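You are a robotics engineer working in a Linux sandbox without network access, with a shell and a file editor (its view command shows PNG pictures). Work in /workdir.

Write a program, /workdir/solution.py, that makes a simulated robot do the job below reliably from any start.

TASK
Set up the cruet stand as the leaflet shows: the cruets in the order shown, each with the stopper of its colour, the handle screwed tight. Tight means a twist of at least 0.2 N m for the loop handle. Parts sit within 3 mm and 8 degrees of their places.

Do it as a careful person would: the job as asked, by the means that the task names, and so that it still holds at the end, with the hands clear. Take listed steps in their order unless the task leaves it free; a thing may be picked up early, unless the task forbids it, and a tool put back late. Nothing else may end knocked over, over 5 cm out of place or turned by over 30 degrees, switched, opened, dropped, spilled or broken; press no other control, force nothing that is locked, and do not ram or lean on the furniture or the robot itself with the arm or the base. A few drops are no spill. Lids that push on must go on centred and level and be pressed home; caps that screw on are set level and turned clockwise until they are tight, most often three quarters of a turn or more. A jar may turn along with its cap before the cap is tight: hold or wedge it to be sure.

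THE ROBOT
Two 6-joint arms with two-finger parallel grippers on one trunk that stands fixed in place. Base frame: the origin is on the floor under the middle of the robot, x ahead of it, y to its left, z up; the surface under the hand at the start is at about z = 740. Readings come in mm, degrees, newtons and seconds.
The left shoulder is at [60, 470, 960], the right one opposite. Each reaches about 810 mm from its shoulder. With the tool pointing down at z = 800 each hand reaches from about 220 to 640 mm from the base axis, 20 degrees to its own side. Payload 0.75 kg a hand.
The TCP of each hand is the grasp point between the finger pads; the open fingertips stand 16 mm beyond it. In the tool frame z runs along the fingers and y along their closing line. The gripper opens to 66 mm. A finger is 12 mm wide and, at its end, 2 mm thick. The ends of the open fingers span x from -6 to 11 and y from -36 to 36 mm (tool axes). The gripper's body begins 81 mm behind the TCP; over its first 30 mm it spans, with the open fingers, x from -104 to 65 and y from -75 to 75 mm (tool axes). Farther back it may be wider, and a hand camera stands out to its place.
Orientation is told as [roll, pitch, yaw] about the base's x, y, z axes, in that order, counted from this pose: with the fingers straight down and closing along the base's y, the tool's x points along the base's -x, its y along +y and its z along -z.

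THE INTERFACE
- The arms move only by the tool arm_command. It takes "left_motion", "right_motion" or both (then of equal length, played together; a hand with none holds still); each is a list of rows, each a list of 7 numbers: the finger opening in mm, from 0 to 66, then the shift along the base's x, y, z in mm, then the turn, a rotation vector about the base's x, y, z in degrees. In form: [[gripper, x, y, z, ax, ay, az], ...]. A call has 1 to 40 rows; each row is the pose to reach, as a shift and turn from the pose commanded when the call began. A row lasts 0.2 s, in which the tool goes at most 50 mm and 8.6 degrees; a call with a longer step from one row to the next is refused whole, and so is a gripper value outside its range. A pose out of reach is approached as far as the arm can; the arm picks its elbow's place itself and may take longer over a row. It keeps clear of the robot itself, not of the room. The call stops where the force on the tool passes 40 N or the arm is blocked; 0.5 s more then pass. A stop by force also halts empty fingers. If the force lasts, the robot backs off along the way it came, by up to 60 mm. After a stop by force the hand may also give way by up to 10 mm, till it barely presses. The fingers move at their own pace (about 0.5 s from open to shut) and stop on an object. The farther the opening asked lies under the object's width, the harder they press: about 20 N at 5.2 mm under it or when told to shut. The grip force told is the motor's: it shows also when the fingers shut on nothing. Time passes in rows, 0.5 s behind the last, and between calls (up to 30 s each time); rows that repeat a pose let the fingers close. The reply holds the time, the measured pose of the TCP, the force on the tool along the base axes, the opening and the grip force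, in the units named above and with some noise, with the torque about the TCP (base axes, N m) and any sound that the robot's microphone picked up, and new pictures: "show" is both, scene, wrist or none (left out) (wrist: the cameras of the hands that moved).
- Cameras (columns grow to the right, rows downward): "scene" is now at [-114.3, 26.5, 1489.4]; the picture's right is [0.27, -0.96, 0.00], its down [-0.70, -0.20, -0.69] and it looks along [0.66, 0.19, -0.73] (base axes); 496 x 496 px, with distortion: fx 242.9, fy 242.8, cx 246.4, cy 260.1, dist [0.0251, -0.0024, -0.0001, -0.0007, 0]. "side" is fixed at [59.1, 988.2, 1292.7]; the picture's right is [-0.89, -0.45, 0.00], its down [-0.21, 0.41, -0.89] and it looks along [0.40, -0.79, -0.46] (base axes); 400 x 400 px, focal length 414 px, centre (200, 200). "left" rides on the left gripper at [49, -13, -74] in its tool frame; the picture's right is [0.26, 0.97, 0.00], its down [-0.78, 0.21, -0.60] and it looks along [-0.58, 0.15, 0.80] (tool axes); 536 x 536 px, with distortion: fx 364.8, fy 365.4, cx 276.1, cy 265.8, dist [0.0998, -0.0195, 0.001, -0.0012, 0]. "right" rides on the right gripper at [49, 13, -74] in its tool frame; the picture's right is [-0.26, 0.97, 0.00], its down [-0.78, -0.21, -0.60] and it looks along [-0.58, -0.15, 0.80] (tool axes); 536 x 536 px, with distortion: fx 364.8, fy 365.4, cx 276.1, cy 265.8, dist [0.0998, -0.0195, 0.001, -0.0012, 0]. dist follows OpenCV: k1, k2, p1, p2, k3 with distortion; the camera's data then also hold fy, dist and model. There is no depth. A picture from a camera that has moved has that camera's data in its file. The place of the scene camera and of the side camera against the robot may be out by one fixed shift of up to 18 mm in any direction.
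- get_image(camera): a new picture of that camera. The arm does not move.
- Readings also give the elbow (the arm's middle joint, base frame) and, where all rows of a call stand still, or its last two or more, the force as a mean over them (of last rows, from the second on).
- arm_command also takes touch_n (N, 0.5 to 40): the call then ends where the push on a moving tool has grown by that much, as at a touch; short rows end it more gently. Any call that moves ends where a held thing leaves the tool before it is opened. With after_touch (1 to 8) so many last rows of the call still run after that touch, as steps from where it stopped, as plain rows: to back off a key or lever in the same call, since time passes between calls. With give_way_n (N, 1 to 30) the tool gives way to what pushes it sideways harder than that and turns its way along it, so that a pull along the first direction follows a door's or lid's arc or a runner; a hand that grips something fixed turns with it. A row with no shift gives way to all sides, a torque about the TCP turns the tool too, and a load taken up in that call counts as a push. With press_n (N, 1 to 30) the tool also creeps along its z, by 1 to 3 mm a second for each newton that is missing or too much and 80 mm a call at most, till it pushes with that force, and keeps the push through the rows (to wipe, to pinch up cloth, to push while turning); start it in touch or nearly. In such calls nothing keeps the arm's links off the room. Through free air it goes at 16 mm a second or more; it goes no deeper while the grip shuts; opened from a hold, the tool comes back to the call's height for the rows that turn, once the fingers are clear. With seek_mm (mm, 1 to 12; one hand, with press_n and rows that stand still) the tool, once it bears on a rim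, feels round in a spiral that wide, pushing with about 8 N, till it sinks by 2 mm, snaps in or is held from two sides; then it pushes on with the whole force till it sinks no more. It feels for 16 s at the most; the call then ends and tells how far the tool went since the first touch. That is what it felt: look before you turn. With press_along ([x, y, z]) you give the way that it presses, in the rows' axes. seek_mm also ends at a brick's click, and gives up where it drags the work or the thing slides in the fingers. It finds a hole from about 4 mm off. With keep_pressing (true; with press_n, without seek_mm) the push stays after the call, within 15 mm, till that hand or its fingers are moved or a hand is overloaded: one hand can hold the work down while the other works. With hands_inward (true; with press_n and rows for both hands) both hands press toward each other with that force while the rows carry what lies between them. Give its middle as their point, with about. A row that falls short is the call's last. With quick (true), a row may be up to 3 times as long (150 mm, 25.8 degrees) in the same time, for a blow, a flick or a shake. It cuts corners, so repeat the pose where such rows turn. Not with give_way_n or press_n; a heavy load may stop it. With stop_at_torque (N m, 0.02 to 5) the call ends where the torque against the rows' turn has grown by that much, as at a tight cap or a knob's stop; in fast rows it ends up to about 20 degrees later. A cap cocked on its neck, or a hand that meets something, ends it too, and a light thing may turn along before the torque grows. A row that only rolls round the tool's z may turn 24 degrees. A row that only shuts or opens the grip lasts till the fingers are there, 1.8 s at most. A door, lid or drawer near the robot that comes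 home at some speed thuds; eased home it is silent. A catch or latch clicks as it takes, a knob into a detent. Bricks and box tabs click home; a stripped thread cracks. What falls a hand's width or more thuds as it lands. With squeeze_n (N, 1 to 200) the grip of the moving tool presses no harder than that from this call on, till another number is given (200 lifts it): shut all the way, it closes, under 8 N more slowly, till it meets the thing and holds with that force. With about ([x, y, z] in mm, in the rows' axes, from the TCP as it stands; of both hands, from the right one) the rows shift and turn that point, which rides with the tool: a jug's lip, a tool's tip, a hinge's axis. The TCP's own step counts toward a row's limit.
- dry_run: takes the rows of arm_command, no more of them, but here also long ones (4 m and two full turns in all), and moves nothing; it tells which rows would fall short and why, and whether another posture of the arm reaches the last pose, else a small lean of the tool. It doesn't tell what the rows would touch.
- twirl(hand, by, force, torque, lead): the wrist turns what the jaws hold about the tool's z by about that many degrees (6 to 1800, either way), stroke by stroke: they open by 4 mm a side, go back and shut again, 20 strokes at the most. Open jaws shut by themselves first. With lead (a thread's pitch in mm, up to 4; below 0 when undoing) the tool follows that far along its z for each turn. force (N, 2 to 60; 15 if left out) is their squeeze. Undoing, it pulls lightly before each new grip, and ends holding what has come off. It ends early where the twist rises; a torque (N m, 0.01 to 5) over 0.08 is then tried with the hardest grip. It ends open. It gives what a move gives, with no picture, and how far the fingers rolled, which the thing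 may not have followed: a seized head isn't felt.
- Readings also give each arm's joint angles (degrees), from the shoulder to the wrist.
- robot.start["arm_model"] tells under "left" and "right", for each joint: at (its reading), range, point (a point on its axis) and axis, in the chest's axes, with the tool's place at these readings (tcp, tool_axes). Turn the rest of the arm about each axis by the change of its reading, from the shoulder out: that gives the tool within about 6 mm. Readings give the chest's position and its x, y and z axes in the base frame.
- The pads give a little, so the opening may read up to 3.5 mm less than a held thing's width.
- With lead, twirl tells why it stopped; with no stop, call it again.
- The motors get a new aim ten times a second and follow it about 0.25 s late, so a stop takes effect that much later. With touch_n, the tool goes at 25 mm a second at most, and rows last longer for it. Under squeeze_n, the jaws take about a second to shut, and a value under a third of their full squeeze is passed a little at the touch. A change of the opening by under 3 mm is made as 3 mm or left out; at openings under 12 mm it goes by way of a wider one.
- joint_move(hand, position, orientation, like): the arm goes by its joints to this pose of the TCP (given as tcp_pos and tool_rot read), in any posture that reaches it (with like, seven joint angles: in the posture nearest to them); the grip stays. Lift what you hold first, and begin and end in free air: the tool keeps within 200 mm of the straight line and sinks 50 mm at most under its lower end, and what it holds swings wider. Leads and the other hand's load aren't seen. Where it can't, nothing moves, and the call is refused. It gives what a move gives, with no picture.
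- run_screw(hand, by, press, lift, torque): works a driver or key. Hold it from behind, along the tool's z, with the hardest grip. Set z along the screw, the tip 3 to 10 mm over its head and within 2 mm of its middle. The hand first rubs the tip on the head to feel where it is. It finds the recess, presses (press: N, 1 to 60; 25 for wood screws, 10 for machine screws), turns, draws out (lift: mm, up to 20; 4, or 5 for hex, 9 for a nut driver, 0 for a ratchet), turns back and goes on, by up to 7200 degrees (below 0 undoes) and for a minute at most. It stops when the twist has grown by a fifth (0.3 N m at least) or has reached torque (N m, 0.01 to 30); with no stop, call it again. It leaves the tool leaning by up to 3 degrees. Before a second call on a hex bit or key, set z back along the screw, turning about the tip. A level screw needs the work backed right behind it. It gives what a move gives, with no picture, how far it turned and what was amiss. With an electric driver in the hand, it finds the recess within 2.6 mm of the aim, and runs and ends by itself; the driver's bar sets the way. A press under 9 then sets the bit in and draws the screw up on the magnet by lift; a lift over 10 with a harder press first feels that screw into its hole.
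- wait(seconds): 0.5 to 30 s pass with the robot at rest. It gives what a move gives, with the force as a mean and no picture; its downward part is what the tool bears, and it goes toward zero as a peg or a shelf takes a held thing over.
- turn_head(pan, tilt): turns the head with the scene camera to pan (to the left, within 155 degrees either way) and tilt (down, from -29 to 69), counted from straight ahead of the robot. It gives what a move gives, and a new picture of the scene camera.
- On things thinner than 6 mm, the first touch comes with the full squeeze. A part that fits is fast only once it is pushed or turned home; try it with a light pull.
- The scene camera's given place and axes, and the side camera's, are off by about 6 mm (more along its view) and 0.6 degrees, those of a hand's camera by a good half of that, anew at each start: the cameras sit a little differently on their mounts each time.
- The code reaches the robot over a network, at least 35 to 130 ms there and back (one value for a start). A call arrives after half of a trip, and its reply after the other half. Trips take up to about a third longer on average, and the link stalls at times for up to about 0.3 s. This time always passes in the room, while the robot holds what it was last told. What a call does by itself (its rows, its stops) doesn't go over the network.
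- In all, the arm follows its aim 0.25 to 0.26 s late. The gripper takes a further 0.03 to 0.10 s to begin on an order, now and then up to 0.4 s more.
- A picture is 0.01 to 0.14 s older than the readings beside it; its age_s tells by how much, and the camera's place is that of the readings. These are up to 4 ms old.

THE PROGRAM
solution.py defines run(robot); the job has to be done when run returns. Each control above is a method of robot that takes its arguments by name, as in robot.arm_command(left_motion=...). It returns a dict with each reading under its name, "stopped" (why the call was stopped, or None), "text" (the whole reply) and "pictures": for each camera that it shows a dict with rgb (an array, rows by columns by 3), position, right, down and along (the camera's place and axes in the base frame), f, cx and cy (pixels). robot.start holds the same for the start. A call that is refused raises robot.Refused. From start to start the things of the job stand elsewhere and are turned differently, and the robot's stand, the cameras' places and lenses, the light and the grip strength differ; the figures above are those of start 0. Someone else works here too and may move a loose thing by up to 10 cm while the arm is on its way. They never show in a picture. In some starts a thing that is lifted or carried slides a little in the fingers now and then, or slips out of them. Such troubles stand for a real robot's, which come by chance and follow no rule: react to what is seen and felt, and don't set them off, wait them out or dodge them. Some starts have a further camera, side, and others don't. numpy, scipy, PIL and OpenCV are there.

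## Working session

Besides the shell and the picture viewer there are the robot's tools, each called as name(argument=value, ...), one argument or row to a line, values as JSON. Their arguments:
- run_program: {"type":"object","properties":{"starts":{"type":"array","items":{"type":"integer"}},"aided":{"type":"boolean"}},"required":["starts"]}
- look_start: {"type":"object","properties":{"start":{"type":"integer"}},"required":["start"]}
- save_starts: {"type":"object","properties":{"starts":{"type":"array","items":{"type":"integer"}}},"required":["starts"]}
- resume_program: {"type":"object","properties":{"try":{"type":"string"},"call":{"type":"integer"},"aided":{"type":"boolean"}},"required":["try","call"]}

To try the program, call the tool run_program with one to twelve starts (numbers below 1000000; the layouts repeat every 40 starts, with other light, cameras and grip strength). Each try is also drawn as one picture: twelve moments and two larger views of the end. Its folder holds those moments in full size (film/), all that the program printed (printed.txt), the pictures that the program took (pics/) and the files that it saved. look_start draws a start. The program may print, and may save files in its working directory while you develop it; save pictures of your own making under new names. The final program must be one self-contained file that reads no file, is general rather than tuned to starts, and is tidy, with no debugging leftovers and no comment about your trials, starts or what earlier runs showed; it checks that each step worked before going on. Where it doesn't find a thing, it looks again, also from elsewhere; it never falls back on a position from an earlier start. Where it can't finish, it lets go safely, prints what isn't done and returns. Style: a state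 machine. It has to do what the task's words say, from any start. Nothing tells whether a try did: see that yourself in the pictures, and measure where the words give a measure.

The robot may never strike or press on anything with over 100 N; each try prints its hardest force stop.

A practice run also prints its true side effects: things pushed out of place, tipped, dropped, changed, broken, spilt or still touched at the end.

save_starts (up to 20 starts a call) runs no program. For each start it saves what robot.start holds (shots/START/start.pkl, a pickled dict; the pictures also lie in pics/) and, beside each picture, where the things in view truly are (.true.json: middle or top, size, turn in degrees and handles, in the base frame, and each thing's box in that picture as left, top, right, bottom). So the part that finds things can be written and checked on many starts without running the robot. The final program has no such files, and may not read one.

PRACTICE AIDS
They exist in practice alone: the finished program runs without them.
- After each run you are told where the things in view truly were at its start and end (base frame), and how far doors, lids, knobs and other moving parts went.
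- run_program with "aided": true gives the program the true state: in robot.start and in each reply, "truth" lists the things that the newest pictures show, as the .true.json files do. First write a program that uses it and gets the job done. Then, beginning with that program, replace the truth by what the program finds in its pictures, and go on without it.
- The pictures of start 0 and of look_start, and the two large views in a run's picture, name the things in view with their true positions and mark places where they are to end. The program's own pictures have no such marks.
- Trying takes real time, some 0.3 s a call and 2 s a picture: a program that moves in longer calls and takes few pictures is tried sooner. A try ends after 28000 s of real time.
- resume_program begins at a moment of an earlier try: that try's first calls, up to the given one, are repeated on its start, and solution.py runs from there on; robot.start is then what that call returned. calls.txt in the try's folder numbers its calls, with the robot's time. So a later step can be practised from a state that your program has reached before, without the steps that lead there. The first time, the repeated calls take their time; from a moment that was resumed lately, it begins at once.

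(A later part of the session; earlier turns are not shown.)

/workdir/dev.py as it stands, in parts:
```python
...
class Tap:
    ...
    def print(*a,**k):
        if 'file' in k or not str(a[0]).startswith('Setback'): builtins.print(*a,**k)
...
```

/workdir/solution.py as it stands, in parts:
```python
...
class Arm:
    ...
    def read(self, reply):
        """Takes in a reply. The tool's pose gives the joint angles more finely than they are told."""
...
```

```bash
cd /workdir && cmp solution.py runs/052_start1078/solution.py && cmp solution.py runs/051_start1014/solution.py && python3 -c "import ast;ast.parse(open('solution.py').read());print('same file as in the last tries; parses')"; for d in runs/051_* runs/052_*; do echo "$d: $(grep -v 'No way' $d/printed.txt | cut -c1-110 | tr '\n' '|' | cut -c1-420)"; done
```

```text
same file as in the last tries; parses
runs/051_start1001: Setback: the blue stopper and its seat can't be made out|The handle took a twist of 0.37 N m.|The cruet stand is set up.|
runs/051_start1003: Setback: the right arm was stopped: stopped in row 4 (right hand): the held thing left the tool; the commanded|The handle took a twist of 0.45 N m.|The cruet stand is set up.|
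runs/051_start1006: The handle took a twist of 0.44 N m.|The cruet stand is set up.|
runs/051_start1010: The handle took a twist of 0.45 N m.|The cruet stand is set up.|
runs/051_start1014: Setback: the left arm was stopped: stopped in row 6 (left hand): the held thing left the tool; the commanded p|Not done: the blue cruet is not in its place; the yellow cruet is not in its place; the pink cruet is not in i|
runs/051_start1018: Setback: the blue cruet did not go home|The handle took a twist of 0.38 N m.|The cruet stand is set up.|
runs/051_start1021: Setback: the right arm was stopped: stopped in row 14 (right hand): the held thing left the tool; the commande|The handle took a twist of 0.36 N m.|The cruet stand is set up.|
runs/051_start1024: The handle took a twist of 0.40 N m.|The cruet stand is set up.|
runs/051_start1027: The handle took a twist of 0.41 N m.|The cruet stand is set up.|
runs/051_start1030: The handle took a twist of 0.50 N m.|The cruet stand is set up.|
runs/051_start1033: The handle took a twist of 0.41 N m.|The cruet stand is set up.|
runs/051_start1037: The handle took a twist of 0.39 N m.|The cruet stand is set up.|
runs/052_start1042: Setback: the right arm was stopped: stopped in row 4 (right hand): the held thing left the tool; the commanded|Setback: the blue cruet slipped out of the fingers|The handle took a twist of 0.39 N m.|The cruet stand is set up.|
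runs/052_start1044: The handle took a twist of 0.37 N m.|The cruet stand is set up.|
runs/052_start1047: Setback: the blue stopper did not go home|Setback: the left arm was stopped: stopped in row 7 (left hand): the held thing left the tool; the commanded p|Not done: the handle is not in its place; the handle is not tight|
runs/052_start1049: Setback: the blue cruet slipped out of the fingers|The handle took a twist of 0.36 N m.|The cruet stand is set up.|
runs/052_start1052: The handle took a twist of 0.37 N m.|The cruet stand is set up.|
runs/052_start1055: Setback: the fingers closed to 16.8 mm on the yellow stopper|Setback: the fingers closed to 16.8 mm on the yellow stopper|The handle took a twist of 0.43 N m.|The cruet stand is set up.|
runs/052_start1057: The handle took a twist of 0.39 N m.|The cruet stand is set up.|
runs/052_start1060: The handle took a twist of 0.40 N m.|The cruet stand is set up.|
runs/052_start1063: The handle took a twist of 0.42 N m.|The cruet stand is set up.|
runs/052_start1066: Setback: the blue stopper did not go home|The handle took a twist of 0.49 N m.|The cruet stand is set up.|
runs/052_start1072: The handle took a twist of 0.39 N m.|The cruet stand is set up.|
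runs/052_start1078: The handle took a twist of 0.42 N m.|The cruet stand is set up.|
```

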